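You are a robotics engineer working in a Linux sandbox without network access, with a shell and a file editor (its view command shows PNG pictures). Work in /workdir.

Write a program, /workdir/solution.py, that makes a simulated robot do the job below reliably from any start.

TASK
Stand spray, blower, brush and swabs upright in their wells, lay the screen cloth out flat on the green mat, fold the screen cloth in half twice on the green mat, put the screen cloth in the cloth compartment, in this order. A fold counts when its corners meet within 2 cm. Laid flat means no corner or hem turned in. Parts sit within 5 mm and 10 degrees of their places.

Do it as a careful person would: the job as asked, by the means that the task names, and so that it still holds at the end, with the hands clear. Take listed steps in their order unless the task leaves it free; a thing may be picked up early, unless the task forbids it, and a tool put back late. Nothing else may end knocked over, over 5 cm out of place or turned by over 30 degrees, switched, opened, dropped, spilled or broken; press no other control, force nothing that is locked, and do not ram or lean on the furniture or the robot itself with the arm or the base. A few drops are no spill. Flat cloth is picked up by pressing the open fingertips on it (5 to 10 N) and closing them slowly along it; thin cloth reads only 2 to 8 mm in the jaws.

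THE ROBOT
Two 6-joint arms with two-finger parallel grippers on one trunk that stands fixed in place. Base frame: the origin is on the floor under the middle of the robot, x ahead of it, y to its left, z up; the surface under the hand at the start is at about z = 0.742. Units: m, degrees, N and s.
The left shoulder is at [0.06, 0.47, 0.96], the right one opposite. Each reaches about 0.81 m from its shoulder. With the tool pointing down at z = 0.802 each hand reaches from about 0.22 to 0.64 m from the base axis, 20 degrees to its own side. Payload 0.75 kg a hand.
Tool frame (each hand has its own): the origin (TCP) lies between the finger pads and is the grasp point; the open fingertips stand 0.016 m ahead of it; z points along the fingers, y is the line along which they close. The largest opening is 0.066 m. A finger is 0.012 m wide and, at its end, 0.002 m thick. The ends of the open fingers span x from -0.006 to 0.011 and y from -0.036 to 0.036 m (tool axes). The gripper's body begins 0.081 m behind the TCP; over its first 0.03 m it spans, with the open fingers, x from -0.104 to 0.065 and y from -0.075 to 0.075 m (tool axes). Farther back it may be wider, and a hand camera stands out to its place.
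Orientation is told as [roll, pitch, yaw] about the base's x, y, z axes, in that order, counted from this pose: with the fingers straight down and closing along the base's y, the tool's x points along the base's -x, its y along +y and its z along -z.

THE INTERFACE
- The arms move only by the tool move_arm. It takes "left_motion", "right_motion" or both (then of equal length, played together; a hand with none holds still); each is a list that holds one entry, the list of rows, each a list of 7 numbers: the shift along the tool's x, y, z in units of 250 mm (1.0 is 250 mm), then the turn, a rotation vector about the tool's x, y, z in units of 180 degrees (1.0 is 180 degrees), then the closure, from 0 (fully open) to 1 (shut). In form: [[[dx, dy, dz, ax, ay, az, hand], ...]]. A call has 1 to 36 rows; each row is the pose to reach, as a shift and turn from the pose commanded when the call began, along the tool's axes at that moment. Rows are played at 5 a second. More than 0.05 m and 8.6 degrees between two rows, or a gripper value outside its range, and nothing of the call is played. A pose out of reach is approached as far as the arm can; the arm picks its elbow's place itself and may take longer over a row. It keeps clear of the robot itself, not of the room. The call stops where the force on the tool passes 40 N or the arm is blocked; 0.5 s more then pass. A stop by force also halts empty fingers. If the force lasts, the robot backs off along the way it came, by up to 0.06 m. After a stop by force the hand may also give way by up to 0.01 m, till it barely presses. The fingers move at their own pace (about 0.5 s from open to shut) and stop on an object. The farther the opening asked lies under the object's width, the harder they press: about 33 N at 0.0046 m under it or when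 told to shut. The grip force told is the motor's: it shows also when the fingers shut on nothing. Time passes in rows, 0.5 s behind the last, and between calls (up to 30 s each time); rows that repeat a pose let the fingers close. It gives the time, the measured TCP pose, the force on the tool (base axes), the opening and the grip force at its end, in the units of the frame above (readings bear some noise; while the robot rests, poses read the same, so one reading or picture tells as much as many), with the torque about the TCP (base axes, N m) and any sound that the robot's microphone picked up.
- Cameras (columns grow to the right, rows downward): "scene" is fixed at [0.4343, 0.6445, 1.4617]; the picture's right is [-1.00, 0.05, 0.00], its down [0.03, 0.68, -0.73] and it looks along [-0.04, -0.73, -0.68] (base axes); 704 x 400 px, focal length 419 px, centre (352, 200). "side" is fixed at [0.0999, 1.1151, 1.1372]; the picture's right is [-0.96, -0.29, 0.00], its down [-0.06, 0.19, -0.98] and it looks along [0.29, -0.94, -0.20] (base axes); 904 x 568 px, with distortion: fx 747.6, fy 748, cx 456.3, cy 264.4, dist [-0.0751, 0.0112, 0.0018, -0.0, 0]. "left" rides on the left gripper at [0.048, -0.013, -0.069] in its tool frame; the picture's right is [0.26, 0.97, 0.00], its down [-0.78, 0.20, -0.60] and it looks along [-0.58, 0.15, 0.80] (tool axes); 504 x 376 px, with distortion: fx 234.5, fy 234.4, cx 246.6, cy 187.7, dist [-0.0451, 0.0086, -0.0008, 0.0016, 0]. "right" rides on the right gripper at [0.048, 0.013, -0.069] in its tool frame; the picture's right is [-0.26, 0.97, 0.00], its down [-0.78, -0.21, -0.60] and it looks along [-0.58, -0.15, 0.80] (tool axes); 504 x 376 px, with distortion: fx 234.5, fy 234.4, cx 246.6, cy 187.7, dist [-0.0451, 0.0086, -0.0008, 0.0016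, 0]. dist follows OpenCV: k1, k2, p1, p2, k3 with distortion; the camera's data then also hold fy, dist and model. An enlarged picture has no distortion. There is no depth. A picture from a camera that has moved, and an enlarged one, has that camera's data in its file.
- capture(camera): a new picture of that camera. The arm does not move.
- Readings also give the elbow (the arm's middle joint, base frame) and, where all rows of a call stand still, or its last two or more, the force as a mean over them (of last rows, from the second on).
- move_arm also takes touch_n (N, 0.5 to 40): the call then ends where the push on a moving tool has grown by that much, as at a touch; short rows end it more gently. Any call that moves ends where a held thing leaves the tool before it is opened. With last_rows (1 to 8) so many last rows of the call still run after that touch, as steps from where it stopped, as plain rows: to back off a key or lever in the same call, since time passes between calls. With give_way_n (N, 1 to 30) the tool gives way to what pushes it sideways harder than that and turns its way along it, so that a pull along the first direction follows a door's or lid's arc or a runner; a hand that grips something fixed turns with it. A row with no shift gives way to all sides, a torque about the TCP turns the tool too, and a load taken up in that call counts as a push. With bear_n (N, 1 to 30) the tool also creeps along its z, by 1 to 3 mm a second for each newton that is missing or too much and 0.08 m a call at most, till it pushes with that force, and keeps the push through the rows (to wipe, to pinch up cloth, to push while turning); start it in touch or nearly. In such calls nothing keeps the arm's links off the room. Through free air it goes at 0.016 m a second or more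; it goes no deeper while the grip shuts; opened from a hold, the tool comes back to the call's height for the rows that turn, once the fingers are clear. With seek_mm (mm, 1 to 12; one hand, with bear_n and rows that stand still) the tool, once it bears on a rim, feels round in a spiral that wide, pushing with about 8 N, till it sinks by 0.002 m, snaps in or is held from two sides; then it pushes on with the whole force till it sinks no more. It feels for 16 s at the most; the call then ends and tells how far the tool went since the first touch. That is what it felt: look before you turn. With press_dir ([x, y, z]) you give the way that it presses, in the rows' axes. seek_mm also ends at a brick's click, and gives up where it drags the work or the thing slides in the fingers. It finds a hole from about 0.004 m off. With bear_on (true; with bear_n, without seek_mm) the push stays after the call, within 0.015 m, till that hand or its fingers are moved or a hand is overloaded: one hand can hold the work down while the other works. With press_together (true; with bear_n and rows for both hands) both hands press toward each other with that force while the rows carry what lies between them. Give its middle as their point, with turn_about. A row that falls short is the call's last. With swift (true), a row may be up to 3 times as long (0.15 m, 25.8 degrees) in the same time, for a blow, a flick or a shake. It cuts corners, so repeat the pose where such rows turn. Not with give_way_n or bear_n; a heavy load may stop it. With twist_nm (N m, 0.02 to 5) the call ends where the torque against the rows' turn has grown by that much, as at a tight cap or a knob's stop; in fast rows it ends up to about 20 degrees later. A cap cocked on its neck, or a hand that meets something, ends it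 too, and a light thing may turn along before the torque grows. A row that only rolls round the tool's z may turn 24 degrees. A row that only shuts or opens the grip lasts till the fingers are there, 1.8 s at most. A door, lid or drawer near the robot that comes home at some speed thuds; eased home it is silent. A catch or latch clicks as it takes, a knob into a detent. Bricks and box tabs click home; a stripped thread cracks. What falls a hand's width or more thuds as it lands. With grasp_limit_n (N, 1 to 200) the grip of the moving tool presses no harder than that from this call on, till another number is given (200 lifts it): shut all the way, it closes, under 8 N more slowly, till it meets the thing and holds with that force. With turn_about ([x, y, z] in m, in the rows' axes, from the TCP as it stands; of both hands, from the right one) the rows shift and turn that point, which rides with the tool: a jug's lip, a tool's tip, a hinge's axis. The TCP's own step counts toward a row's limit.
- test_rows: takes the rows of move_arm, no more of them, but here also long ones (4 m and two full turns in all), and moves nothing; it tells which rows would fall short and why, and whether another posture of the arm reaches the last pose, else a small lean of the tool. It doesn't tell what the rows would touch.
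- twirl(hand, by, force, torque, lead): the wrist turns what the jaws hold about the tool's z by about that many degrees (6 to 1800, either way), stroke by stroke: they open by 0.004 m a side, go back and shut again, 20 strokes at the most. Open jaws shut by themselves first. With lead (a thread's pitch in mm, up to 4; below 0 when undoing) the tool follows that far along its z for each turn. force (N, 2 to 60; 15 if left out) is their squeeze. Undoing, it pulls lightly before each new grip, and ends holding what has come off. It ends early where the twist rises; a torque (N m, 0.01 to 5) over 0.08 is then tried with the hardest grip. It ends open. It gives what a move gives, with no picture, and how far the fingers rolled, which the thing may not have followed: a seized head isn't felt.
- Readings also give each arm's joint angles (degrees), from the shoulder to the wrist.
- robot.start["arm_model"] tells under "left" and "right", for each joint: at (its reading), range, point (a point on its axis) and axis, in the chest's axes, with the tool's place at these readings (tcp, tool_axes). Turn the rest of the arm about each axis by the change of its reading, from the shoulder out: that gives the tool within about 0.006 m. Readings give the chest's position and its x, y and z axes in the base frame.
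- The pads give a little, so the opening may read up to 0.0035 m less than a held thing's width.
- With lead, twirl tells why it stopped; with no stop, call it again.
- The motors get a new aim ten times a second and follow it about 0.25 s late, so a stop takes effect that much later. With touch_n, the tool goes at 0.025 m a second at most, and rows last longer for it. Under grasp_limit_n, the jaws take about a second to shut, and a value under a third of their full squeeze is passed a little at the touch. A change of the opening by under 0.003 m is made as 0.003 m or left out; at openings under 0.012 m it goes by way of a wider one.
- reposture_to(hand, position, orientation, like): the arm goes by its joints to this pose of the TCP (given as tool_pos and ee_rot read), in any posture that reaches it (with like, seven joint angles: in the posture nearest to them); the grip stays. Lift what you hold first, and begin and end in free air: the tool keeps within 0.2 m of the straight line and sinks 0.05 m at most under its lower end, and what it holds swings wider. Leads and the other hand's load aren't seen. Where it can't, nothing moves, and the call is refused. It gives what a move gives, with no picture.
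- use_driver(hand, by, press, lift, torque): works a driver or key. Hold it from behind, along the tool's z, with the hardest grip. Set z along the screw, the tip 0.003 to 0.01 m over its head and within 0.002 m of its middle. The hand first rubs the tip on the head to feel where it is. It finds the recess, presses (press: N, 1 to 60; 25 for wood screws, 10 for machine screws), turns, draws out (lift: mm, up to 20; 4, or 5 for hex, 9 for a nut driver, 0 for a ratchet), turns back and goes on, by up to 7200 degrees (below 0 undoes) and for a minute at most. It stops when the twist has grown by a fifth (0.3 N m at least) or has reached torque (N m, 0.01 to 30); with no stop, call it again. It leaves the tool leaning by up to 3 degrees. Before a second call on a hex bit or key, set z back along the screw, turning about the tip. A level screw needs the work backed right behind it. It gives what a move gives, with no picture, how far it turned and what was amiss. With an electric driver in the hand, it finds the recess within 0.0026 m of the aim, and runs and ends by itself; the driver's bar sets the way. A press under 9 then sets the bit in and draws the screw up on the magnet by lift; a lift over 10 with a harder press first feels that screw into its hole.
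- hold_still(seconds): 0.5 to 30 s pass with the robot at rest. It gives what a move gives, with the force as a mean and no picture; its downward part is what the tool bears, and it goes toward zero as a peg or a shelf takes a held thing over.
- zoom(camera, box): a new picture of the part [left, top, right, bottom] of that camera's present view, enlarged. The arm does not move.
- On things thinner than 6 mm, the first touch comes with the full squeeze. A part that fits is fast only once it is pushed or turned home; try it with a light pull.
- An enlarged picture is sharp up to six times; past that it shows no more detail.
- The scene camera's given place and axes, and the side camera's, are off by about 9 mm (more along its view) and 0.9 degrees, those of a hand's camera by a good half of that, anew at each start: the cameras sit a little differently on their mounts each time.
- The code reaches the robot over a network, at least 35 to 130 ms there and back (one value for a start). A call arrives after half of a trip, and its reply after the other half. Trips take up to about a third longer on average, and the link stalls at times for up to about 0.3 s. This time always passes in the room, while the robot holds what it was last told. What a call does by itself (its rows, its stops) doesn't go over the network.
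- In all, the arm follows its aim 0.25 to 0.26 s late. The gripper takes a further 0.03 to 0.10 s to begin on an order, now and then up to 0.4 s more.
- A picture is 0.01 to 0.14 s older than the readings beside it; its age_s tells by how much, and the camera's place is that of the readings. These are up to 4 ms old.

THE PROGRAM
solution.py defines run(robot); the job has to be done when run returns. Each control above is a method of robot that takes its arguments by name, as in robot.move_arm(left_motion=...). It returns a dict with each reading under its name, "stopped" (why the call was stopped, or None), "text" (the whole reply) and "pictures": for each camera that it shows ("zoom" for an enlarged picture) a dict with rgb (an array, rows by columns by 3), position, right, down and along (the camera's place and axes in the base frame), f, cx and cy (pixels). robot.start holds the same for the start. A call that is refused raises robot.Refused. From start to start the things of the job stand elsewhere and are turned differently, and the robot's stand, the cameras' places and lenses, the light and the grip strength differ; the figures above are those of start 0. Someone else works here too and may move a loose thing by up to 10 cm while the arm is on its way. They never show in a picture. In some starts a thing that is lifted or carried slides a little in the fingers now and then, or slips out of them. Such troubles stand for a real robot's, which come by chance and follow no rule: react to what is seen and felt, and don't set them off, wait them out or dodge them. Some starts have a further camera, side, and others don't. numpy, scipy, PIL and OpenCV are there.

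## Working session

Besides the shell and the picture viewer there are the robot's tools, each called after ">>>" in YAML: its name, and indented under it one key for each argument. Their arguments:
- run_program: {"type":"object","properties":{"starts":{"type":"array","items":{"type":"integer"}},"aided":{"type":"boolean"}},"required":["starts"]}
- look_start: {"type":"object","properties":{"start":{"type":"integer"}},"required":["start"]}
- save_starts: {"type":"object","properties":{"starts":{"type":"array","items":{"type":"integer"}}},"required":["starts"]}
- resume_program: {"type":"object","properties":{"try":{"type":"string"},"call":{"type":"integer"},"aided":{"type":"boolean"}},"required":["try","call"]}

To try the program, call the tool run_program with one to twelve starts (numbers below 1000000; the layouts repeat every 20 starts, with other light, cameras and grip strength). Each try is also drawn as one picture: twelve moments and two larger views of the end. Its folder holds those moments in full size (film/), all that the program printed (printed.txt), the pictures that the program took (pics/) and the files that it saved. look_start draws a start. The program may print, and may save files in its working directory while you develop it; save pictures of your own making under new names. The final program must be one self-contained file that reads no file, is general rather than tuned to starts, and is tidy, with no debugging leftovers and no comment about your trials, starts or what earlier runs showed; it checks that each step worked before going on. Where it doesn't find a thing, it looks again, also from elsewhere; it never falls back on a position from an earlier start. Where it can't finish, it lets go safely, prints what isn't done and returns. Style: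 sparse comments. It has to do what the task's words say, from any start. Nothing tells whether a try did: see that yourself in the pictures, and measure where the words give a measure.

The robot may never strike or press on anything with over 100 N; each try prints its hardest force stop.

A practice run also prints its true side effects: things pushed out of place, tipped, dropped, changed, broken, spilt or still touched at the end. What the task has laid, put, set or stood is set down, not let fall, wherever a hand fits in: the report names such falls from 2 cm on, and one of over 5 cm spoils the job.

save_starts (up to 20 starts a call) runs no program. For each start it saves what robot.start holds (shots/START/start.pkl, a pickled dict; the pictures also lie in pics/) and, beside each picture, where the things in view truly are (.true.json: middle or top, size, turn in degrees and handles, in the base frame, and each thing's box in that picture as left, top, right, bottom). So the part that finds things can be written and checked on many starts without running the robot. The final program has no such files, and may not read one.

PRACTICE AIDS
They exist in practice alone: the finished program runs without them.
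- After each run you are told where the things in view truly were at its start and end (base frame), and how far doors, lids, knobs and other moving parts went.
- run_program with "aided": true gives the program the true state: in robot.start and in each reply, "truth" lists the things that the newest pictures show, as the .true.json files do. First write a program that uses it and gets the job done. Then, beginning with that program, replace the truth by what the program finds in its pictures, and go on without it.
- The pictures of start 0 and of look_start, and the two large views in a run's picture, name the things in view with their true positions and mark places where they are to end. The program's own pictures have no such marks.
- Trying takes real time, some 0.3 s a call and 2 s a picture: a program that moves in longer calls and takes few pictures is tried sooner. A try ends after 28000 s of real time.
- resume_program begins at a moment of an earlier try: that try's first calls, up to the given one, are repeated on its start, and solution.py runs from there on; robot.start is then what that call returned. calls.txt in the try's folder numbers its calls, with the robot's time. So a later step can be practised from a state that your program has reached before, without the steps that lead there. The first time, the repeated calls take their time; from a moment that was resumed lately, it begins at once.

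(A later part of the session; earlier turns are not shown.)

>>> run_program:
  starts: [144,145,146,147,148,149,150,151,152,153,154,155]
  aided: true

```text
start 144: the program ran to its end; ended at 942 s after 520 calls; force stops 1, the hardest at 40 N; side effects: none; picture: runs/130_start144/film.png
truly, at the start (base frame, m): spray bottle middle [0.539, 0.2, 0.799], turned 152.0 degrees; air blower middle [0.7, 0.21, 0.802], turned 141.0 degrees; dust brush middle [0.565, 0.129, 0.795], turned -95.0 degrees; swab tube middle [0.646, 0.371, 0.784], turned 161.0 degrees; screen cloth middle [0.386, 0.252, 0.762], its own corners [[0.398, 0.365, 0.745], [0.395, 0.245, 0.741], [0.474, 0.177, 0.741], [0.362, 0.299, 0.772]], 19% lying open; green mat top [0.46, -0.12, 0.742], turned 90.0 degrees; cloth compartment top [0.386, -0.455, 0.744], turned -90.0 degrees; sound lead middle [0.376, 0.575, 0.743]; video plug middle [0.511, 0.671, 0.746], turned -90.0 degrees; sound plug middle [0.513, 0.604, 0.745], turned -90.0 degrees; sound plug middle [0.513, 0.546, 0.745], turned -90.0 degrees; network lead middle [0.376, 0.45, 0.743]; network plug middle [0.512, 0.479, 0.747], turned -90.0 degrees; network plug middle [0.512, 0.421, 0.747], turned -90.0 degrees
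truly, at the end (base frame, m): spray bottle middle [0.523, -0.379, 0.803], turned 125.0 degrees; air blower middle [0.521, -0.435, 0.806], turned 105.0 degrees; dust brush middle [0.521, -0.489, 0.799], turned -118.0 degrees; swab tube middle [0.52, -0.532, 0.788], turned 55.0 degrees; screen cloth middle [0.386, -0.447, 0.748], its own corners [[0.448, -0.377, 0.754], [0.448, -0.365, 0.747], [0.451, -0.369, 0.747], [0.449, -0.375, 0.745]], 27% lying open; green mat top [0.46, -0.12, 0.742], turned 90.0 degrees; cloth compartment top [0.386, -0.455, 0.744], turned -90.0 degrees; sound lead middle [0.376, 0.575, 0.743]; network lead middle [0.376, 0.45, 0.743]; kit case middle [0.42, -0.455, 0.754], turned -90.0 degrees; sound plug middle [0.513, 0.546, 0.745], turned -90.0 degrees; network plug middle [0.512, 0.479, 0.747], turned -90.0 degrees; sound plug middle [0.513, 0.604, 0.745], turned -90.0 degrees; network plug middle [0.512, 0.421, 0.747], turned -90.0 degrees

start 145: the program ran to its end; ended at 859 s after 456 calls; force stops 0; side effects: none; picture: runs/130_start145/film.png
truly, at the start (base frame, m): spray bottle middle [0.608, 0.289, 0.799], turned -21.0 degrees; air blower middle [0.385, 0.338, 0.802], turned -163.0 degrees; dust brush middle [0.471, 0.133, 0.795], turned -77.0 degrees; swab tube middle [0.618, 0.217, 0.784], turned -69.0 degrees; screen cloth middle [0.353, 0.117, 0.76], its own corners [[0.288, 0.214, 0.741], [0.345, 0.133, 0.741], [0.463, 0.035, 0.743], [0.346, 0.149, 0.782]], 20% lying open; green mat top [0.46, -0.12, 0.742], turned 90.0 degrees; cloth compartment top [0.386, -0.455, 0.744], turned -90.0 degrees; sound lead middle [0.376, 0.575, 0.743]; video plug middle [0.511, 0.671, 0.746], turned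 -90.0 degrees; sound plug middle [0.513, 0.604, 0.745], turned -90.0 degrees; kit case middle [0.42, -0.455, 0.754], turned -90.0 degrees; sound plug middle [0.513, 0.546, 0.745], turned -90.0 degrees; network lead middle [0.376, 0.45, 0.743]; network plug middle [0.512, 0.479, 0.747], turned -90.0 degrees
truly, at the end (base frame, m): spray bottle middle [0.521, -0.38, 0.803], turned -18.0 degrees; air blower middle [0.521, -0.437, 0.806], turned -126.0 degrees; dust brush middle [0.522, -0.488, 0.799], turned -94.0 degrees; swab tube middle [0.522, -0.534, 0.788], turned -100.0 degrees; screen cloth middle [0.434, -0.091, 0.744], its own corners [[0.578, 0.058, 0.743], [0.584, -0.231, 0.743], [0.289, -0.242, 0.743], [0.283, 0.053, 0.743]], 100% lying open; green mat top [0.46, -0.12, 0.742], turned 90.0 degrees; cloth compartment top [0.386, -0.455, 0.744], turned -90.0 degrees; sound lead middle [0.376, 0.575, 0.743]; network lead middle [0.376, 0.45, 0.743]; kit case middle [0.42, -0.455, 0.754], turned -90.0 degrees; sound plug middle [0.513, 0.546, 0.745], turned -90.0 degrees; network plug middle [0.512, 0.479, 0.747], turned -90.0 degrees; sound plug middle [0.513, 0.604, 0.745], turned -90.0 degrees; network plug middle [0.512, 0.421, 0.747], turned -90.0 degrees; video plug middle [0.511, 0.671, 0.746], turned -90.0 degrees

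start 146: the program ran to its end; ended at 845 s after 425 calls; force stops 0; side effects: none; picture: runs/130_start146/film.png
truly, at the start (base frame, m): spray bottle middle [0.511, 0.248, 0.799], turned 91.0 degrees; air blower middle [0.671, 0.175, 0.802], turned -88.0 degrees; dust brush middle [0.542, 0.131, 0.795], turned -78.0 degrees; swab tube middle [0.482, 0.164, 0.784], turned -115.0 degrees; screen cloth middle [0.394, 0.191, 0.761], its own corners [[0.369, 0.303, 0.741], [0.384, 0.193, 0.741], [0.502, 0.096, 0.755], [0.329, 0.212, 0.741]], 23% lying open; green mat top [0.46, -0.12, 0.742], turned 90.0 degrees; cloth compartment top [0.386, -0.455, 0.744], turned -90.0 degrees; network lead middle [0.376, 0.45, 0.743]; network plug middle [0.512, 0.479, 0.747], turned -90.0 degrees
truly, at the end (base frame, m): spray bottle middle [0.523, -0.381, 0.803], turned 62.0 degrees; air blower middle [0.523, -0.438, 0.806], turned -102.0 degrees; dust brush middle [0.522, -0.489, 0.799], turned -67.0 degrees; swab tube middle [0.52, -0.534, 0.788], turned -45.0 degrees; screen cloth middle [0.44, -0.093, 0.744], its own corners [[0.294, -0.243, 0.745], [0.574, -0.215, 0.759], [0.586, 0.05, 0.743], [0.299, 0.048, 0.749]], 96% lying open; green mat top [0.46, -0.12, 0.742], turned 90.0 degrees; cloth compartment top [0.386, -0.455, 0.744], turned -90.0 degrees; network lead middle [0.376, 0.45, 0.743]; kit case middle [0.42, -0.455, 0.754], turned -90.0 degrees

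start 147: the program ran to its end; ended at 1114 s after 644 calls; force stops 0; side effects: none; picture: runs/130_start147/film.png
truly, at the start (base frame, m): spray bottle middle [0.421, 0.344, 0.799], turned -60.0 degrees; air blower middle [0.539, 0.226, 0.802], turned 24.0 degrees; dust brush middle [0.641, 0.108, 0.795], turned -87.0 degrees; swab tube middle [0.662, 0.193, 0.784], turned 82.0 degrees; screen cloth middle [0.325, 0.168, 0.757], its own corners [[0.279, 0.258, 0.741], [0.33, 0.173, 0.741], [0.408, 0.109, 0.741], [0.229, 0.13, 0.741]], 26% lying open; green mat top [0.46, -0.12, 0.742], turned 90.0 degrees; cloth compartment top [0.386, -0.455, 0.744], turned -90.0 degrees; network lead middle [0.376, 0.45, 0.743]; network plug middle [0.512, 0.421, 0.747], turned -90.0 degrees; network plug middle [0.512, 0.479, 0.747], turned -90.0 degrees; sound lead middle [0.376, 0.575, 0.743]; sound plug middle [0.513, 0.546, 0.745], turned -90.0 degrees
truly, at the end (base frame, m): spray bottle middle [0.521, -0.38, 0.803], turned -127.0 degrees; air blower middle [0.522, -0.437, 0.806], turned -5.0 degrees; dust brush middle [0.521, -0.489, 0.799], turned -112.0 degrees; swab tube middle [0.522, -0.533, 0.788], turned 51.0 degrees; screen cloth middle [0.409, 0.01, 0.747], its own corners [[0.465, 0.055, 0.774], [0.48, 0.078, 0.757], [0.475, 0.081, 0.745], [0.474, 0.085, 0.743]], 27% lying open; green mat top [0.46, -0.12, 0.742], turned 90.0 degrees; cloth compartment top [0.386, -0.455, 0.744], turned -90.0 degrees; sound lead middle [0.376, 0.575, 0.743]; network lead middle [0.376, 0.45, 0.743]; kit case middle [0.42, -0.455, 0.754], turned -90.0 degrees; sound plug middle [0.513, 0.546, 0.745], turned -90.0 degrees; network plug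 middle [0.512, 0.479, 0.747], turned -90.0 degrees; network plug middle [0.512, 0.421, 0.747], turned -90.0 degrees

start 148: the program ran to its end; ended at 929 s after 508 calls; force stops 0; side effects: none; picture: runs/130_start148/film.png
truly, at the start (base frame, m): spray bottle middle [0.529, 0.25, 0.799], turned 21.0 degrees; air blower middle [0.437, 0.358, 0.802], turned 87.0 degrees; dust brush middle [0.542, 0.117, 0.795], turned -76.0 degrees; swab tube middle [0.477, 0.109, 0.784], turned -175.0 degrees; screen cloth middle [0.305, 0.168, 0.761], its own corners [[0.322, 0.279, 0.745], [0.31, 0.159, 0.741], [0.4, 0.09, 0.741], [0.287, 0.235, 0.78]], 20% lying open; green mat top [0.46, -0.12, 0.742], turned 90.0 degrees; cloth compartment top [0.386, -0.455, 0.744], turned -90.0 degrees; network lead middle [0.376, 0.45, 0.743]
truly, at the end (base frame, m): spray bottle middle [0.521, -0.38, 0.803], turned -10.0 degrees; air blower middle [0.522, -0.438, 0.806], turned 44.0 degrees; dust brush middle [0.522, -0.49, 0.799], turned 4.0 degrees; swab tube middle [0.521, -0.534, 0.788], turned -175.0 degrees; screen cloth middle [0.432, -0.094, 0.744], its own corners [[0.28, 0.05, 0.745], [0.571, 0.054, 0.743], [0.581, -0.235, 0.754], [0.292, -0.245, 0.747]], 99% lying open; green mat top [0.46, -0.12, 0.742], turned 90.0 degrees; cloth compartment top [0.386, -0.455, 0.744], turned -90.0 degrees; network lead middle [0.376, 0.45, 0.743]; kit case middle [0.42, -0.455, 0.754], turned -90.0 degrees; network plug middle [0.512, 0.479, 0.747], turned -90.0 degrees; network plug middle [0.512, 0.421, 0.747], turned -90.0 degrees

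start 149: the program ran to its end; ended at 820 s after 463 calls; force stops 0; side effects: none; picture: runs/130_start149/film.png
truly, at the start (base frame, m): spray bottle middle [0.465, 0.302, 0.799], turned 101.0 degrees; air blower middle [0.516, 0.177, 0.802], turned 6.0 degrees; dust brush middle [0.505, 0.112, 0.795], turned -82.0 degrees; swab tube middle [0.601, 0.192, 0.784], turned 33.0 degrees; screen cloth middle [0.349, 0.184, 0.759], its own corners [[0.36, 0.303, 0.744], [0.319, 0.194, 0.741], [0.433, 0.111, 0.759], [0.303, 0.237, 0.743]], 23% lying open; green mat top [0.46, -0.12, 0.742], turned 90.0 degrees; cloth compartment top [0.386, -0.455, 0.744], turned -90.0 degrees; network lead middle [0.376, 0.45, 0.743]; network plug middle [0.512, 0.421, 0.747], turned -90.0 degrees; network plug middle [0.512, 0.479, 0.747], turned -90.0 degrees; sound lead middle [0.376, 0.575, 0.743]; sound plug middle [0.513, 0.546, 0.745], turned -90.0 degrees
truly, at the end (base frame, m): spray bottle middle [0.523, -0.379, 0.803], turned 67.0 degrees; air blower middle [0.523, -0.437, 0.806], turned 9.0 degrees; dust brush middle [0.522, -0.49, 0.799], turned -84.0 degrees; swab tube middle [0.523, -0.534, 0.788], turned 5.0 degrees; screen cloth middle [0.388, -0.467, 0.748], its own corners [[0.45, -0.392, 0.757], [0.449, -0.387, 0.749], [0.454, -0.391, 0.747], [0.452, -0.397, 0.745]], 26% lying open; green mat top [0.46, -0.12, 0.742], turned 90.0 degrees; cloth compartment top [0.386, -0.455, 0.744], turned -90.0 degrees; network lead middle [0.376, 0.45, 0.743]; kit case middle [0.42, -0.455, 0.754], turned -90.0 degrees; sound plug middle [0.513, 0.546, 0.745], turned -90.0 degrees; network plug middle [0.512, 0.479, 0.747], turned -90.0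 degrees; network plug middle [0.512, 0.421, 0.747], turned -90.0 degrees

start 150: the program ran to its end; ended at 840 s after 470 calls; force stops 0; side effects: none; picture: runs/130_start150/film.png
truly, at the start (base frame, m): spray bottle middle [0.547, 0.282, 0.799], turned 58.0 degrees; air blower middle [0.525, 0.165, 0.802], turned -85.0 degrees; dust brush middle [0.634, 0.127, 0.795], turned -87.0 degrees; swab tube middle [0.465, 0.199, 0.784], turned -129.0 degrees; screen cloth middle [0.341, 0.166, 0.759], its own corners [[0.321, 0.27, 0.741], [0.347, 0.176, 0.741], [0.432, 0.053, 0.743], [0.285, 0.206, 0.771]], 20% lying open; green mat top [0.46, -0.12, 0.742], turned 90.0 degrees; cloth compartment top [0.386, -0.455, 0.744], turned -90.0 degrees; sound lead middle [0.376, 0.575, 0.743]; video plug middle [0.51, 0.671, 0.746], turned -90.0 degrees; sound plug middle [0.513, 0.604, 0.745], turned -90.0 degrees; kit case middle [0.42, -0.455, 0.754], turned -90.0 degrees; sound plug middle [0.513, 0.546, 0.745], turned -90.0 degrees; network lead middle [0.376, 0.45, 0.743]; network plug middle [0.512, 0.479, 0.747], turned -90.0 degrees
truly, at the end (base frame, m): spray bottle middle [0.522, -0.379, 0.803], turned 24.0 degrees; air blower middle [0.523, -0.436, 0.806], turned -114.0 degrees; dust brush middle [0.521, -0.489, 0.799], turned -112.0 degrees; swab tube middle [0.522, -0.533, 0.788], turned -151.0 degrees; screen cloth middle [0.442, -0.094, 0.744], its own corners [[0.302, 0.06, 0.748], [0.293, -0.236, 0.745], [0.586, -0.242, 0.746], [0.591, 0.045, 0.743]], 97% lying open; green mat top [0.46, -0.12, 0.742], turned 90.0 degrees; cloth compartment top [0.386, -0.455, 0.744], turned -90.0 degrees; sound lead middle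 [0.376, 0.575, 0.743]; network lead middle [0.376, 0.45, 0.743]; kit case middle [0.42, -0.455, 0.754], turned -90.0 degrees; sound plug middle [0.513, 0.546, 0.745], turned -90.0 degrees; network plug middle [0.512, 0.479, 0.747], turned -90.0 degrees; sound plug middle [0.513, 0.604, 0.745], turned -90.0 degrees; network plug middle [0.512, 0.421, 0.747], turned -90.0 degrees; video plug middle [0.51, 0.671, 0.746], turned -90.0 degrees

start 151: the program ran to its end; ended at 922 s after 539 calls; force stops 0; side effects: none; picture: runs/130_start151/film.png
truly, at the start (base frame, m): spray bottle middle [0.43, 0.215, 0.799], turned -67.0 degrees; air blower middle [0.679, 0.13, 0.802], turned -82.0 degrees; dust brush middle [0.469, 0.129, 0.795], turned -127.0 degrees; swab tube middle [0.676, 0.291, 0.784], turned 151.0 degrees; screen cloth middle [0.357, 0.145, 0.756], its own corners [[0.335, 0.261, 0.741], [0.371, 0.168, 0.741], [0.459, 0.06, 0.743], [0.278, 0.149, 0.741]], 27% lying open; green mat top [0.46, -0.12, 0.742], turned 90.0 degrees; cloth compartment top [0.386, -0.455, 0.744], turned -90.0 degrees; network lead middle [0.376, 0.45, 0.743]; network plug middle [0.512, 0.421, 0.747], turned -90.0 degrees; network plug middle [0.512, 0.479, 0.747], turned -90.0 degrees
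truly, at the end (base frame, m): spray bottle middle [0.522, -0.378, 0.803], turned -117.0 degrees; air blower middle [0.522, -0.436, 0.806], turned -111.0 degrees; dust brush middle [0.52, -0.489, 0.799], turned -99.0 degrees; swab tube middle [0.521, -0.533, 0.788], turned 81.0 degrees; screen cloth middle [0.39, -0.438, 0.75], its own corners [[0.455, -0.358, 0.756], [0.446, -0.382, 0.753], [0.452, -0.375, 0.745], [0.455, -0.376, 0.745]], 27% lying open; green mat top [0.46, -0.12, 0.742], turned 90.0 degrees; cloth compartment top [0.386, -0.455, 0.744], turned -90.0 degrees; network lead middle [0.376, 0.45, 0.743]; kit case middle [0.42, -0.455, 0.754], turned -90.0 degrees; network plug middle [0.512, 0.421, 0.747], turned -90.0 degrees

start 152: the program ran to its end; ended at 818 s after 469 calls; force stops 0; side effects: none; picture: runs/130_start152/film.png
truly, at the start (base frame, m): spray bottle middle [0.671, 0.18, 0.799], turned -5.0 degrees; air blower middle [0.531, 0.235, 0.802], turned -98.0 degrees; dust brush middle [0.54, 0.17, 0.795], turned -102.0 degrees; swab tube middle [0.41, 0.357, 0.784], turned 119.0 degrees; screen cloth middle [0.33, 0.152, 0.759], its own corners [[0.305, 0.256, 0.741], [0.335, 0.163, 0.741], [0.421, 0.034, 0.743], [0.272, 0.184, 0.772]], 20% lying open; green mat top [0.46, -0.12, 0.742], turned 90.0 degrees; cloth compartment top [0.386, -0.455, 0.744], turned -90.0 degrees; network lead middle [0.376, 0.45, 0.743]; network plug middle [0.512, 0.421, 0.747], turned -90.0 degrees; kit case middle [0.42, -0.455, 0.754], turned -90.0 degrees; network plug middle [0.512, 0.479, 0.747], turned -90.0 degrees
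truly, at the end (base frame, m): spray bottle middle [0.523, -0.378, 0.803], turned -52.0 degrees; air blower middle [0.521, -0.437, 0.806], turned -113.0 degrees; dust brush middle [0.521, -0.489, 0.799], turned -126.0 degrees; swab tube middle [0.521, -0.533, 0.788], turned 78.0 degrees; screen cloth middle [0.388, -0.451, 0.748], its own corners [[0.446, -0.386, 0.767], [0.446, -0.388, 0.752], [0.454, -0.379, 0.756], [0.451, -0.374, 0.755]], 26% lying open; green mat top [0.46, -0.12, 0.742], turned 90.0 degrees; cloth compartment top [0.386, -0.455, 0.744], turned -90.0 degrees; sound lead middle [0.376, 0.575, 0.743]; network lead middle [0.376, 0.45, 0.743]; kit case middle [0.42, -0.455, 0.754], turned -90.0 degrees; sound plug middle [0.513, 0.546, 0.745], turned -90.0 degrees; network plug middle [0.512, 0.479, 0.747], turned -90.0 degrees; sound plug middle [0.513, 0.604, 0.745], turned -90.0 degrees; network plug middle [0.512, 0.421, 0.747], turned -90.0 degrees

start 153: the program ran to its end; ended at 910 s after 480 calls; force stops 0; side effects: none; picture: runs/130_start153/film.png
truly, at the start (base frame, m): spray bottle middle [0.575, 0.367, 0.799], turned -174.0 degrees; air blower middle [0.569, 0.264, 0.802], turned -134.0 degrees; dust brush middle [0.537, 0.126, 0.795], turned -93.0 degrees; swab tube middle [0.357, 0.33, 0.784], turned -75.0 degrees; screen cloth middle [0.361, 0.106, 0.761], its own corners [[0.341, 0.214, 0.741], [0.358, 0.12, 0.741], [0.45, -0.003, 0.743], [0.335, 0.171, 0.793]], 21% lying open; green mat top [0.46, -0.12, 0.742], turned 90.0 degrees; cloth compartment top [0.386, -0.455, 0.744], turned -90.0 degrees; sound lead middle [0.376, 0.575, 0.743]; video plug middle [0.511, 0.671, 0.746], turned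 -90.0 degrees; sound plug middle [0.513, 0.604, 0.745], turned -90.0 degrees; sound plug middle [0.513, 0.546, 0.745], turned -90.0 degrees; network lead middle [0.376, 0.45, 0.743]; network plug middle [0.512, 0.479, 0.747], turned -90.0 degrees; network plug middle [0.512, 0.421, 0.747], turned -90.0 degrees
truly, at the end (base frame, m): spray bottle middle [0.522, -0.379, 0.803], turned 162.0 degrees; air blower middle [0.522, -0.437, 0.806], turned -142.0 degrees; dust brush middle [0.521, -0.49, 0.799], turned -84.0 degrees; swab tube middle [0.52, -0.534, 0.788], turned -61.0 degrees; screen cloth middle [0.379, -0.456, 0.748], its own corners [[0.446, -0.38, 0.746], [0.441, -0.379, 0.745], [0.442, -0.385, 0.75], [0.444, -0.385, 0.748]], 26% lying open; green mat top [0.46, -0.12, 0.742], turned 90.0 degrees; cloth compartment top [0.386, -0.455, 0.744], turned -90.0 degrees; sound lead middle [0.376, 0.575, 0.743]; network lead middle [0.376, 0.45, 0.743]; kit case middle [0.42, -0.455, 0.754], turned -90.0 degrees; sound plug middle [0.513, 0.546, 0.745], turned -90.0 degrees; network plug middle [0.512, 0.479, 0.747], turned -90.0 degrees; network plug middle [0.512, 0.421, 0.747], turned -90.0 degrees

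start 154: the program ran to its end; ended at 1052 s after 608 calls; force stops 0; side effects: none; picture: runs/130_start154/film.png
truly, at the start (base frame, m): spray bottle middle [0.664, 0.145, 0.799], turned 74.0 degrees; air blower middle [0.469, 0.325, 0.802], turned -145.0 degrees; dust brush middle [0.489, 0.151, 0.795], turned -56.0 degrees; swab tube middle [0.438, 0.175, 0.784], turned -56.0 degrees; screen cloth middle [0.331, 0.176, 0.759], its own corners [[0.341, 0.301, 0.744], [0.317, 0.181, 0.741], [0.399, 0.112, 0.748], [0.268, 0.196, 0.741]], 23% lying open; green mat top [0.46, -0.12, 0.742], turned 90.0 degrees; cloth compartment top [0.386, -0.455, 0.744], turned -90.0 degrees; network lead middle [0.376, 0.45, 0.743]
truly, at the end (base frame, m): spray bottle middle [0.522, -0.381, 0.803], turned 45.0 degrees; air blower middle [0.521, -0.438, 0.806], turned -172.0 degrees; dust brush middle [0.522, -0.49, 0.799], turned -84.0 degrees; swab tube middle [0.522, -0.534, 0.788], turned -30.0 degrees; screen cloth middle [0.386, -0.435, 0.749], its own corners [[0.45, -0.36, 0.746], [0.448, -0.362, 0.745], [0.447, -0.366, 0.765], [0.448, -0.357, 0.745]], 26% lying open; green mat top [0.46, -0.12, 0.742], turned 90.0 degrees; cloth compartment top [0.386, -0.455, 0.744], turned -90.0 degrees; network lead middle [0.376, 0.45, 0.743]; kit case middle [0.42, -0.455, 0.754], turned -90.0 degrees; network plug middle [0.512, 0.421, 0.747], turned -90.0 degrees

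start 155: the program ran to its end; ended at 879 s after 495 calls; force stops 0; side effects: none; picture: runs/130_start155/film.png
truly, at the start (base frame, m): spray bottle middle [0.433, 0.233, 0.799], turned 138.0 degrees; air blower middle [0.628, 0.347, 0.802], turned 127.0 degrees; dust brush middle [0.517, 0.132, 0.795], turned -98.0 degrees; swab tube middle [0.541, 0.343, 0.784], turned 27.0 degrees; screen cloth middle [0.365, 0.125, 0.759], its own corners [[0.348, 0.235, 0.742], [0.363, 0.142, 0.741], [0.458, 0.031, 0.743], [0.301, 0.158, 0.77]], 20% lying open; green mat top [0.46, -0.12, 0.742], turned 90.0 degrees; cloth compartment top [0.386, -0.455, 0.744], turned -90.0 degrees; sound lead middle [0.376, 0.575, 0.743]; video plug middle [0.51, 0.671, 0.746], turned -90.0 degrees; sound plug middle [0.513, 0.604, 0.745], turned -90.0 degrees; sound plug middle [0.513, 0.546, 0.745], turned -90.0 degrees; network lead middle [0.376, 0.45, 0.743]; kit case middle [0.42, -0.455, 0.754], turned -90.0 degrees
truly, at the end (base frame, m): spray bottle middle [0.522, -0.38, 0.803], turned 66.0 degrees; air blower middle [0.522, -0.437, 0.806], turned 24.0 degrees; dust brush middle [0.522, -0.489, 0.799], turned -149.0 degrees; swab tube middle [0.521, -0.533, 0.788], turned -13.0 degrees; screen cloth middle [0.387, -0.467, 0.748], its own corners [[0.449, -0.392, 0.747], [0.448, -0.393, 0.745], [0.448, -0.389, 0.751], [0.448, -0.388, 0.749]], 26% lying open; green mat top [0.46, -0.12, 0.742], turned 90.0 degrees; cloth compartment top [0.386, -0.455, 0.744], turned -90.0 degrees; sound lead middle [0.376, 0.575, 0.743]; network lead middle [0.376, 0.45, 0.743]; kit case middle [0.42, -0.455, 0.754], turned -90.0 degrees; sound plug middle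 [0.513, 0.546, 0.745], turned -90.0 degrees; network plug middle [0.512, 0.479, 0.747], turned -90.0 degrees; sound plug middle [0.513, 0.604, 0.745], turned -90.0 degrees; network plug middle [0.512, 0.421, 0.747], turned -90.0 degrees; video plug middle [0.51, 0.671, 0.746], turned -90.0 degrees
```

```bash
cd /workdir; for s in 144 145 146 147 148 149 150 151 152 153 154 155; do echo "== $s"; grep -E "CLOSE|STROKE|stroked|NO POSE|trial lost|^.{0,12}scooped|Stopped|GiveUp" runs/130_start$s/log.txt | cut -c1-220; cat runs/130_start$s/printed.txt | tail -2 | cut -c1-200; done
```

```text
== 144
scooped 0.004 0.024756125308248434
n14_scooped c 432 t 797.1 w 1447 [[0.444, -0.249, 0.75], [0.455, -0.245, 0.766], [0.464, 0.042, 0.745], [0.459, 0.045, 0.745]] 0.49 STRIP [-5, 3, 0]=5 [11, 4, 16]=19 [0.0659, 0.004] 
CLOSE 1 mat base [461, 44, 746] [[-2, 1, 3], [2, -1, 4], [-2, 6, 2], [-10, 4, 12]] max 15 centre [0.391, -0.023, 0.747] w 1498
STROKE mat [ 7. -4.] force 1.5 lean 12 yaw -90
   stroked [ 4.5 -4. ] 6.3
   stroked [ 6.3 -4.7] 6.3
CLOSE 2 mat base [461, 44, 746] [[-2, 1, 3], [2, -1, 4], [-2, 6, 2], [-4, -1, 12]] max 12 centre [0.392, -0.024, 0.747] w 1533
scooped 0.0079 0.025153839795398966
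n18_scooped c 477 t 871.0 w 1577 [[0.458, 0.047, 0.754], [0.458, 0.055, 0.745], [0.463, 0.049, 0.746], [0.459, 0.051, 0.745]] 0.25 PACKET max 12 [[-2, -4, 12], [-2, 4, 3], [4, -2, 4], [-1, 0, 3]] top 29 [0.0659, 0.0079] 
CLOSE 3 case base [450, -376, 748] [[-2, 0, 5], [2, 0, 6], [-2, 3, 6], [2, -11, 14]] max 16 centre [0.386, -0.452, 0.748] w 1643
STROKE case [-1.1 11. ] force 1.5 lean 9 yaw 90
CLOSE 4 case base [451, -376, 747] [[-1, 0, 4], [1, 0, 6], [-1, 3, 6], [0, -10, 13]] max 15 centre [0.386, -0.452, 0.748] w 1669
STROKE case [ 0. 10.] force 1.5 lean 9 yaw 90
   stroked [-1.8  6. ] 7.1
   stroked [-1.6  9.8] 7.0
CLOSE 5 case base [450, -372, 746] [[-1, -3, 3], [1, 3, 5], [-2, 7, 5], [-2, -5, 12]] max 14 centre [0.386, -0.447, 0.748] w 1710
== 145
    if time.time()-T0>(1560 if self.done<2 else 1950): raise GiveUp('time')
<run_path>.GiveUp: time
Stopped: time. Not done: lay the cloth out flat, fold it once, fold it a second time, put it in its compartment.
== 146
    if time.time()-T0>(1560 if self.done<2 else 1950): raise GiveUp('time')
<run_path>.GiveUp: time
Stopped: time. Not done: lay the cloth out flat, fold it once, fold it a second time, put it in its compartment.
== 147
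scooped 0.0092 0.025679599721933177
scooped 0.0088 0.0269431329054783
scooped 0.008 0.026929041007580055
scooped 0.008 0.026256739796201505
scooped 0.0078 0.026314331646530388
scooped 0.0086 0.025795276258969973
scooped 0.0084 0.02563687097920123
scooped 0.0028 0.02469287419016276
n25_scooped c 596 t 1036.1 w 1889 [[0.456, -0.271, 0.755], [0.459, -0.27, 0.756], [0.451, 0.019, 0.745], [0.451, 0.024, 0.743]] 0.47 STRIP [3, 1, 1]=3 [0, -5, 2]=5 [0.066, 0.0028] 
CLOSE 1 mat base [451, 22, 744] [[0, 2, 1], [0, -2, 3], [6, -6, 15], [-15, -37, 33]] max 53 centre [0.389, -0.054, 0.747] w 1928
STROKE mat [10.5 37. ] force 4 lean 24 yaw -90
   stroked [ 5.1 22.1] 5.5
   stroked [10.  36.5] 5.7
CLOSE 2 mat base [464, 55, 744] [[-1, 2, 1], [1, -2, 3], [5, -5, 15], [-14, -32, 32]] max 48 centre [0.4, -0.019, 0.747] w 1964
STROKE mat [ 9.5 32. ] force 4 lean 12 yaw -90
   stroked [ 1.8 18.4] 4.2
   stroked [ 8.5 30.9] 4.0
CLOSE 3 mat base [474, 83, 744] [[-1, 2, 1], [1, -2, 3], [6, -5, 15], [-9, -28, 32]] max 44 centre [0.409, 0.01, 0.747] w 2003
    if time.time()-T0>(1560 if self.done<2 else 1950): raise GiveUp('time')
<run_path>.GiveUp: time
Stopped: time. Not done: put it in its compartment.
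== 148
    if time.time()-T0>(1560 if self.done<2 else 1950): raise GiveUp('time')
<run_path>.GiveUp: time
Stopped: time. Not done: lay the cloth out flat, fold it once, fold it a second time, put it in its compartment.
== 149
scooped 0.0083 0.025041810655030233
scooped 0.0072 0.025005301461611156
n11_scooped c 371 t 670.2 w 1171 [[0.446, -0.254, 0.747], [0.453, -0.247, 0.757], [0.462, 0.043, 0.746], [0.46, 0.039, 0.743]] 0.49 STRIP [2, 4, 3]=5 [7, 7, 10]=14 [0.0659, 0.0072] 
CLOSE 1 mat base [461, 41, 744] [[-1, -2, 1], [1, 2, 3], [-3, 10, 6], [-8, 6, 18]] max 20 centre [0.392, -0.025, 0.747] w 1211
STROKE mat [ 5.6 -6. ] force 4 lean 12 yaw -90
   stroked [ 3.9 -4.2] 4.8
   stroked [ 5.1 -5.7] 5.1
CLOSE 2 mat base [468, 33, 744] [[-2, -2, 1], [1, 2, 3], [-3, 11, 5], [-8, 9, 13]] max 17 centre [0.395, -0.028, 0.746] w 1249
STROKE mat [ 5.3 -9. ] force 4 lean 12 yaw -90
   stroked [ 6.  -6.4] 4.9
   stroked [ 6.2 -7.4] 4.8
CLOSE 3 mat base [475, 24, 744] [[-2, -2, 1], [2, 2, 3], [-1, 10, 5], [-6, 8, 13]] max 16 centre [0.398, -0.033, 0.746] w 1292
scooped 0.004 0.024913447486195242
n15_scooped c 431 t 765.6 w 1339 [[0.471, 0.035, 0.754], [0.473, 0.039, 0.747], [0.477, 0.033, 0.745], [0.474, 0.029, 0.743]] 0.24 PACKET max 12 [[-3, 1, 12], [-1, 5, 5], [3, -1, 3], [0, -5, 1]] top 33 [0.0655, 0.004] 
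CLOSE 4 case base [453, -396, 746] [[-1, -2, 3], [1, 2, 5], [-3, 4, 7], [-3, -2, 14]] max 11 centre [0.388, -0.47, 0.748] w 1416
STROKE case [0. 8.] force 4 lean 9 yaw 90
   stroked [-0.2  1.3] 7.4
   stroked [-0.9  7.6] 7.7
CLOSE 5 case base [453, -394, 746] [[-1, -3, 3], [1, 3, 5], [-4, 7, 7], [-3, 2, 15]] max 13 centre [0.388, -0.467, 0.748] w 1463
== 150
    if time.time()-T0>(1560 if self.done<2 else 1950): raise GiveUp('time')
<run_path>.GiveUp: time
Stopped: time. Not done: lay the cloth out flat, fold it once, fold it a second time, put it in its compartment.
== 151
scooped 0.0024 0.026154734541433737
n14_scooped c 426 t 741.8 w 1323 [[0.454, -0.247, 0.764], [0.436, -0.247, 0.751], [0.461, 0.044, 0.743], [0.465, 0.036, 0.743]] 0.49 STRIP [4, -8, 0]=8 [18, 0, 13]=22 [0.066, 0.0024] 
CLOSE 1 mat base [464, 40, 743] [[-3, 5, 1], [3, -4, 1], [-7, 4, 9], [-24, -23, 6]] max 35 centre [0.392, -0.032, 0.748] w 1363
STROKE mat [16.5 23.5] force 4 lean 12 yaw -90
   stroked [ 7.2 10.6] 4.3
   stroked [16.9 22.2] 4.7
CLOSE 2 mat base [481, 59, 743] [[-2, 5, 1], [2, -5, 1], [-6, 5, 9], [-21, -20, 6]] max 32 centre [0.409, -0.011, 0.748] w 1407
STROKE mat [14.7 20. ] force 4 lean 12 yaw -90
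   stroked [4.8 6.4] 4.5
   stroked [15.1 19.3] 4.6
CLOSE 3 mat base [498, 76, 743] [[-2, 5, 1], [2, -5, 1], [-6, 5, 9], [-20, -18, 7]] max 30 centre [0.424, 0.007, 0.748] w 1458
scooped 0.0033 0.025124645392929957
n18_scooped c 491 t 845.5 w 1507 [[0.491, 0.093, 0.75], [0.479, 0.068, 0.748], [0.495, 0.094, 0.741], [0.5, 0.084, 0.741]] 0.25 PACKET max 31 [[0, 8, 8], [-12, -17, 6], [4, 9, -1], [9, -1, -1]] top 31 [0.0657, 0.0033] 
CLOSE 4 case base [452, -380, 745] [[-2, 3, 3], [2, -3, 3], [-6, 5, 11], [-17, -26, 8]] max 32 centre [0.384, -0.456, 0.75] w 1573
STROKE case [11.9 25.5] force 4 lean 9 yaw 90
   stroked [ 9.1 20.5] 5.3
   stroked [11.4 25.9] 5.7
CLOSE 5 case base [453, -378, 745] [[-2, 3, 3], [2, -3, 3], [-5, 6, 11], [-13, -19, 9]] max 25 centre [0.386, -0.449, 0.749] w 1627
STROKE case [ 9.1 18.5] force 4 lean 9 yaw 90
   stroked [ 6.7 14.5] 5.5
   stroked [ 8.4 18.5] 5.2
CLOSE 6 case base [454, -376, 745] [[-2, 1, 3], [2, -1, 3], [2, 18, 14], [-8, -7, 11]] max 26 centre [0.39, -0.438, 0.75] w 1682
== 152
scooped 0.0037 0.026389220243436668
n11_scooped c 374 t 665.2 w 1192 [[0.441, -0.254, 0.75], [0.448, 0.033, 0.751], [0.461, 0.039, 0.75], [0.455, -0.228, 0.783]] 0.47 STRIP [-13, -6, 1]=14 [14, 26, 33]=44 [0.066, 0.0037] 
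CLOSE 1 mat base [456, 34, 751] [[-7, -3, 9], [7, 2, 9], [1, 8, 13], [-8, -14, 14]] max 23 centre [0.389, -0.029, 0.748] w 1236
STROKE mat [ 5.3 13.5] force 1.5 lean 12 yaw -90
   stroked [0.2 3.6] 4.4
   stroked [3.2 9.6] 4.3
   stroked [ 5.2 13. ] 4.1
CLOSE 2 mat base [460, 46, 752] [[-6, -3, 9], [6, 3, 10], [2, 8, 14], [-12, -6, 18]] max 22 centre [0.394, -0.016, 0.747] w 1296
STROKE mat [8.4 6. ] force 1.5 lean 12 yaw -90
   stroked [0.4 0.2] 4.5
   stroked [7.8 6.4] 4.7
CLOSE 3 mat base [468, 52, 751] [[-6, -3, 8], [6, 2, 10], [2, 8, 12], [-22, 1, 24]] max 31 centre [0.402, -0.01, 0.747] w 1338
scooped 0.0078 0.024991237642519145
n15_scooped c 439 t 766.2 w 1384 [[0.451, 0.059, 0.767], [0.462, 0.055, 0.751], [0.475, 0.061, 0.753], [0.47, 0.067, 0.755]] 0.25 PACKET max 27 [[-13, -2, 25], [-2, -5, 9], [11, 1, 11], [6, 7, 13]] top 29 [0.066, 0.0078]
CLOSE 4 case base [449, -384, 754] [[-4, -5, 10], [4, 5, 14], [1, 10, 14], [-7, -4, 26]] max 19 centre [0.387, -0.452, 0.748] w 1455
STROKE case [4.9 3.5] force 1.5 lean 9 yaw 90
   stroked [1.5 0.6] 4.7
   stroked [4.1 2.5] 4.9
CLOSE 5 case base [450, -384, 754] [[-4, -5, 10], [4, 5, 14], [1, 10, 13], [-4, -3, 25]] max 18 centre [0.388, -0.451, 0.748] w 1506
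== 153
scooped 0.003 0.025534613435623316
n12_scooped c 382 t 746.3 w 1304 [[0.465, 0.047, 0.746], [0.458, 0.047, 0.745], [0.449, -0.242, 0.757], [0.456, -0.241, 0.752]] 0.5 STRIP [7, 0, 1]=7 [-7, -1, 5]=8 [0.066, 0.003] 
CLOSE 1 mat base [461, 48, 744] [[-3, 0, 1], [3, 0, 3], [2, -6, 4], [-9, -15, 7]] max 20 centre [0.393, -0.025, 0.747] w 1348
STROKE mat [ 6.3 15. ] force 4 lean 12 yaw -90
   stroked [0.9 5. ] 4.6
   stroked [ 4.8 12.6] 4.6
   stroked [ 6.3 15. ] 4.5
CLOSE 2 mat base [467, 62, 744] [[-3, 0, 1], [3, 0, 3], [3, -7, 4], [-6, -10, 7]] max 14 centre [0.398, -0.011, 0.747] w 1405
STROKE mat [ 4.2 10. ] force 4 lean 12 yaw -90
   stroked [-0.6  1.7] 5.0
   stroked [1.6 5.9] 4.8
   stroked [3.4 8.9] 5.0
CLOSE 3 mat base [471, 70, 744] [[-3, -1, 1], [3, 1, 3], [3, -7, 4], [-6, -9, 7]] max 13 centre [0.402, -0.002, 0.747] w 1458
scooped 0.0032 0.025027459969149807
n16_scooped c 447 t 852.8 w 1505 [[0.474, 0.072, 0.744], [0.468, 0.072, 0.743], [0.465, 0.059, 0.749], [0.472, 0.063, 0.746]] 0.24 PACKET max 16 [[4, 5, 2], [-2, 5, 1], [-5, -8, 7], [2, -4, 4]] top 51 [0.066, 0.0032] 
CLOSE 4 case base [442, -382, 746] [[-3, 1, 3], [3, -1, 5], [1, -11, 6], [-1, -16, 9]] max 17 centre [0.379, -0.462, 0.749] w 1590
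STROKE case [ 0.4 15.5] force 4 lean 9 yaw 90
   stroked [-1.  10.2] 7.4
   stroked [-0.6 16.2] 7.7
CLOSE 5 case base [444, -380, 746] [[-3, 1, 3], [3, -1, 4], [1, -6, 6], [-2, -6, 8]] max 8 centre [0.379, -0.456, 0.748] w 1653
== 154
scooped 0.0027 0.026494757334004623
n17_scooped c 494 t 872.5 w 1676 [[0.464, 0.042, 0.743], [0.459, 0.043, 0.743], [0.436, -0.248, 0.743], [0.449, -0.249, 0.752]] 0.48 STRIP [-5, 1, 0]=5 [13, -1, 9]=15 [0.066, 0.0027] 
CLOSE 1 mat base [462, 43, 743] [[-3, 1, 1], [3, -1, 1], [-1, 2, 1], [-21, -12, 24]] max 34 centre [0.393, -0.028, 0.747] w 1726
STROKE mat [14.4 12. ] force 1.5 lean 12 yaw -90
   stroked [5.  2.4] 4.7
   stroked [15.5 11.5] 4.7
CLOSE 2 mat base [478, 52, 743] [[-2, 1, 1], [2, -1, 1], [0, 2, 1], [-19, -10, 23]] max 32 centre [0.407, -0.016, 0.747] w 1764
STROKE mat [13.3  9.5] force 1.5 lean 12 yaw -90
   stroked [3.8 2.4] 4.9
   stroked [16.  10.5] 5.0
   stroked [16.1 10.4] 4.8
CLOSE 3 mat base [494, 60, 743] [[-3, 1, 1], [3, -1, 1], [1, 2, 1], [-19, -8, 23]] max 31 centre [0.421, -0.006, 0.747] w 1806
scooped 0.002 0.02636501976615839
n21_scooped c 563 t 980.6 w 1843 [[0.499, 0.068, 0.743], [0.495, 0.069, 0.743], [0.483, 0.058, 0.762], [0.497, 0.071, 0.743]] 0.25 PACKET max 26 [[6, 2, 1], [2, 3, 1], [-10, -8, 20], [4, 4, 1]] top 30 [0.066, 0.002] 
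CLOSE 4 case base [448, -363, 746] [[-2, -1, 3], [2, 1, 4], [-2, 0, 7], [-2, -27, 20]] max 32 centre [0.387, -0.444, 0.749] w 1903
STROKE case [ 1.1 27. ] force 1.5 lean 9 yaw 90
   stroked [ 0.9 20. ] 5.9
   stroked [ 1.7 26.2] 5.7
CLOSE 5 case base [449, -362, 746] [[-1, -2, 3], [1, 2, 4], [-1, 5, 3], [-1, -8, 22]] max 22 centre [0.387, -0.436, 0.749] w 1953
STROKE case [0.7 7.5] force 1.5 lean 9 yaw 90
   stroked [0.  3.1] 6.0
   stroked [0.1 6.7] 6.1
CLOSE 6 case base [449, -361, 746] [[-1, -1, 3], [1, 1, 4], [-1, 4, 3], [-2, -5, 23]] max 22 centre [0.386, -0.435, 0.749] w 1994
== 155
scooped 0.0046 0.025446122653930637
n15_scooped c 431 t 767.4 w 1506 [[0.464, 0.043, 0.749], [0.461, 0.043, 0.743], [0.451, -0.249, 0.755], [0.458, -0.243, 0.757]] 0.49 STRIP [3, 0, 6]=6 [7, 6, 2]=9 [0.0659, 0.0046] 
CLOSE 1 mat base [462, 44, 744] [[-1, -1, 1], [1, 1, 3], [2, 7, 5], [-2, 6, 8]] max 9 centre [0.393, -0.022, 0.747] w 1549
scooped 0.0041 0.023966856315364916
n19_scooped c 465 t 822.8 w 1604 [[0.463, 0.05, 0.745], [0.462, 0.049, 0.743], [0.463, 0.048, 0.75], [0.463, 0.053, 0.747]] 0.24 PACKET max 7 [[0, 0, 3], [-1, -1, 1], [0, -2, 8], [0, 3, 5]] top 38 [0.0659, 0.0041] 
CLOSE 2 case base [448, -394, 746] [[-1, 0, 3], [1, 0, 5], [-1, 3, 8], [-1, 0, 10]] max 7 centre [0.387, -0.469, 0.748] w 1698
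STROKE case [0. 8.] force 4 lean 9 yaw 90
   stroked [0.  2.5] 7.2
   stroked [-0.   8.5] 7.3
CLOSE 3 case base [448, -392, 746] [[-1, -1, 3], [1, 1, 5], [-1, 5, 7], [-1, 4, 9]] max 7 centre [0.387, -0.467, 0.748] w 1734
```

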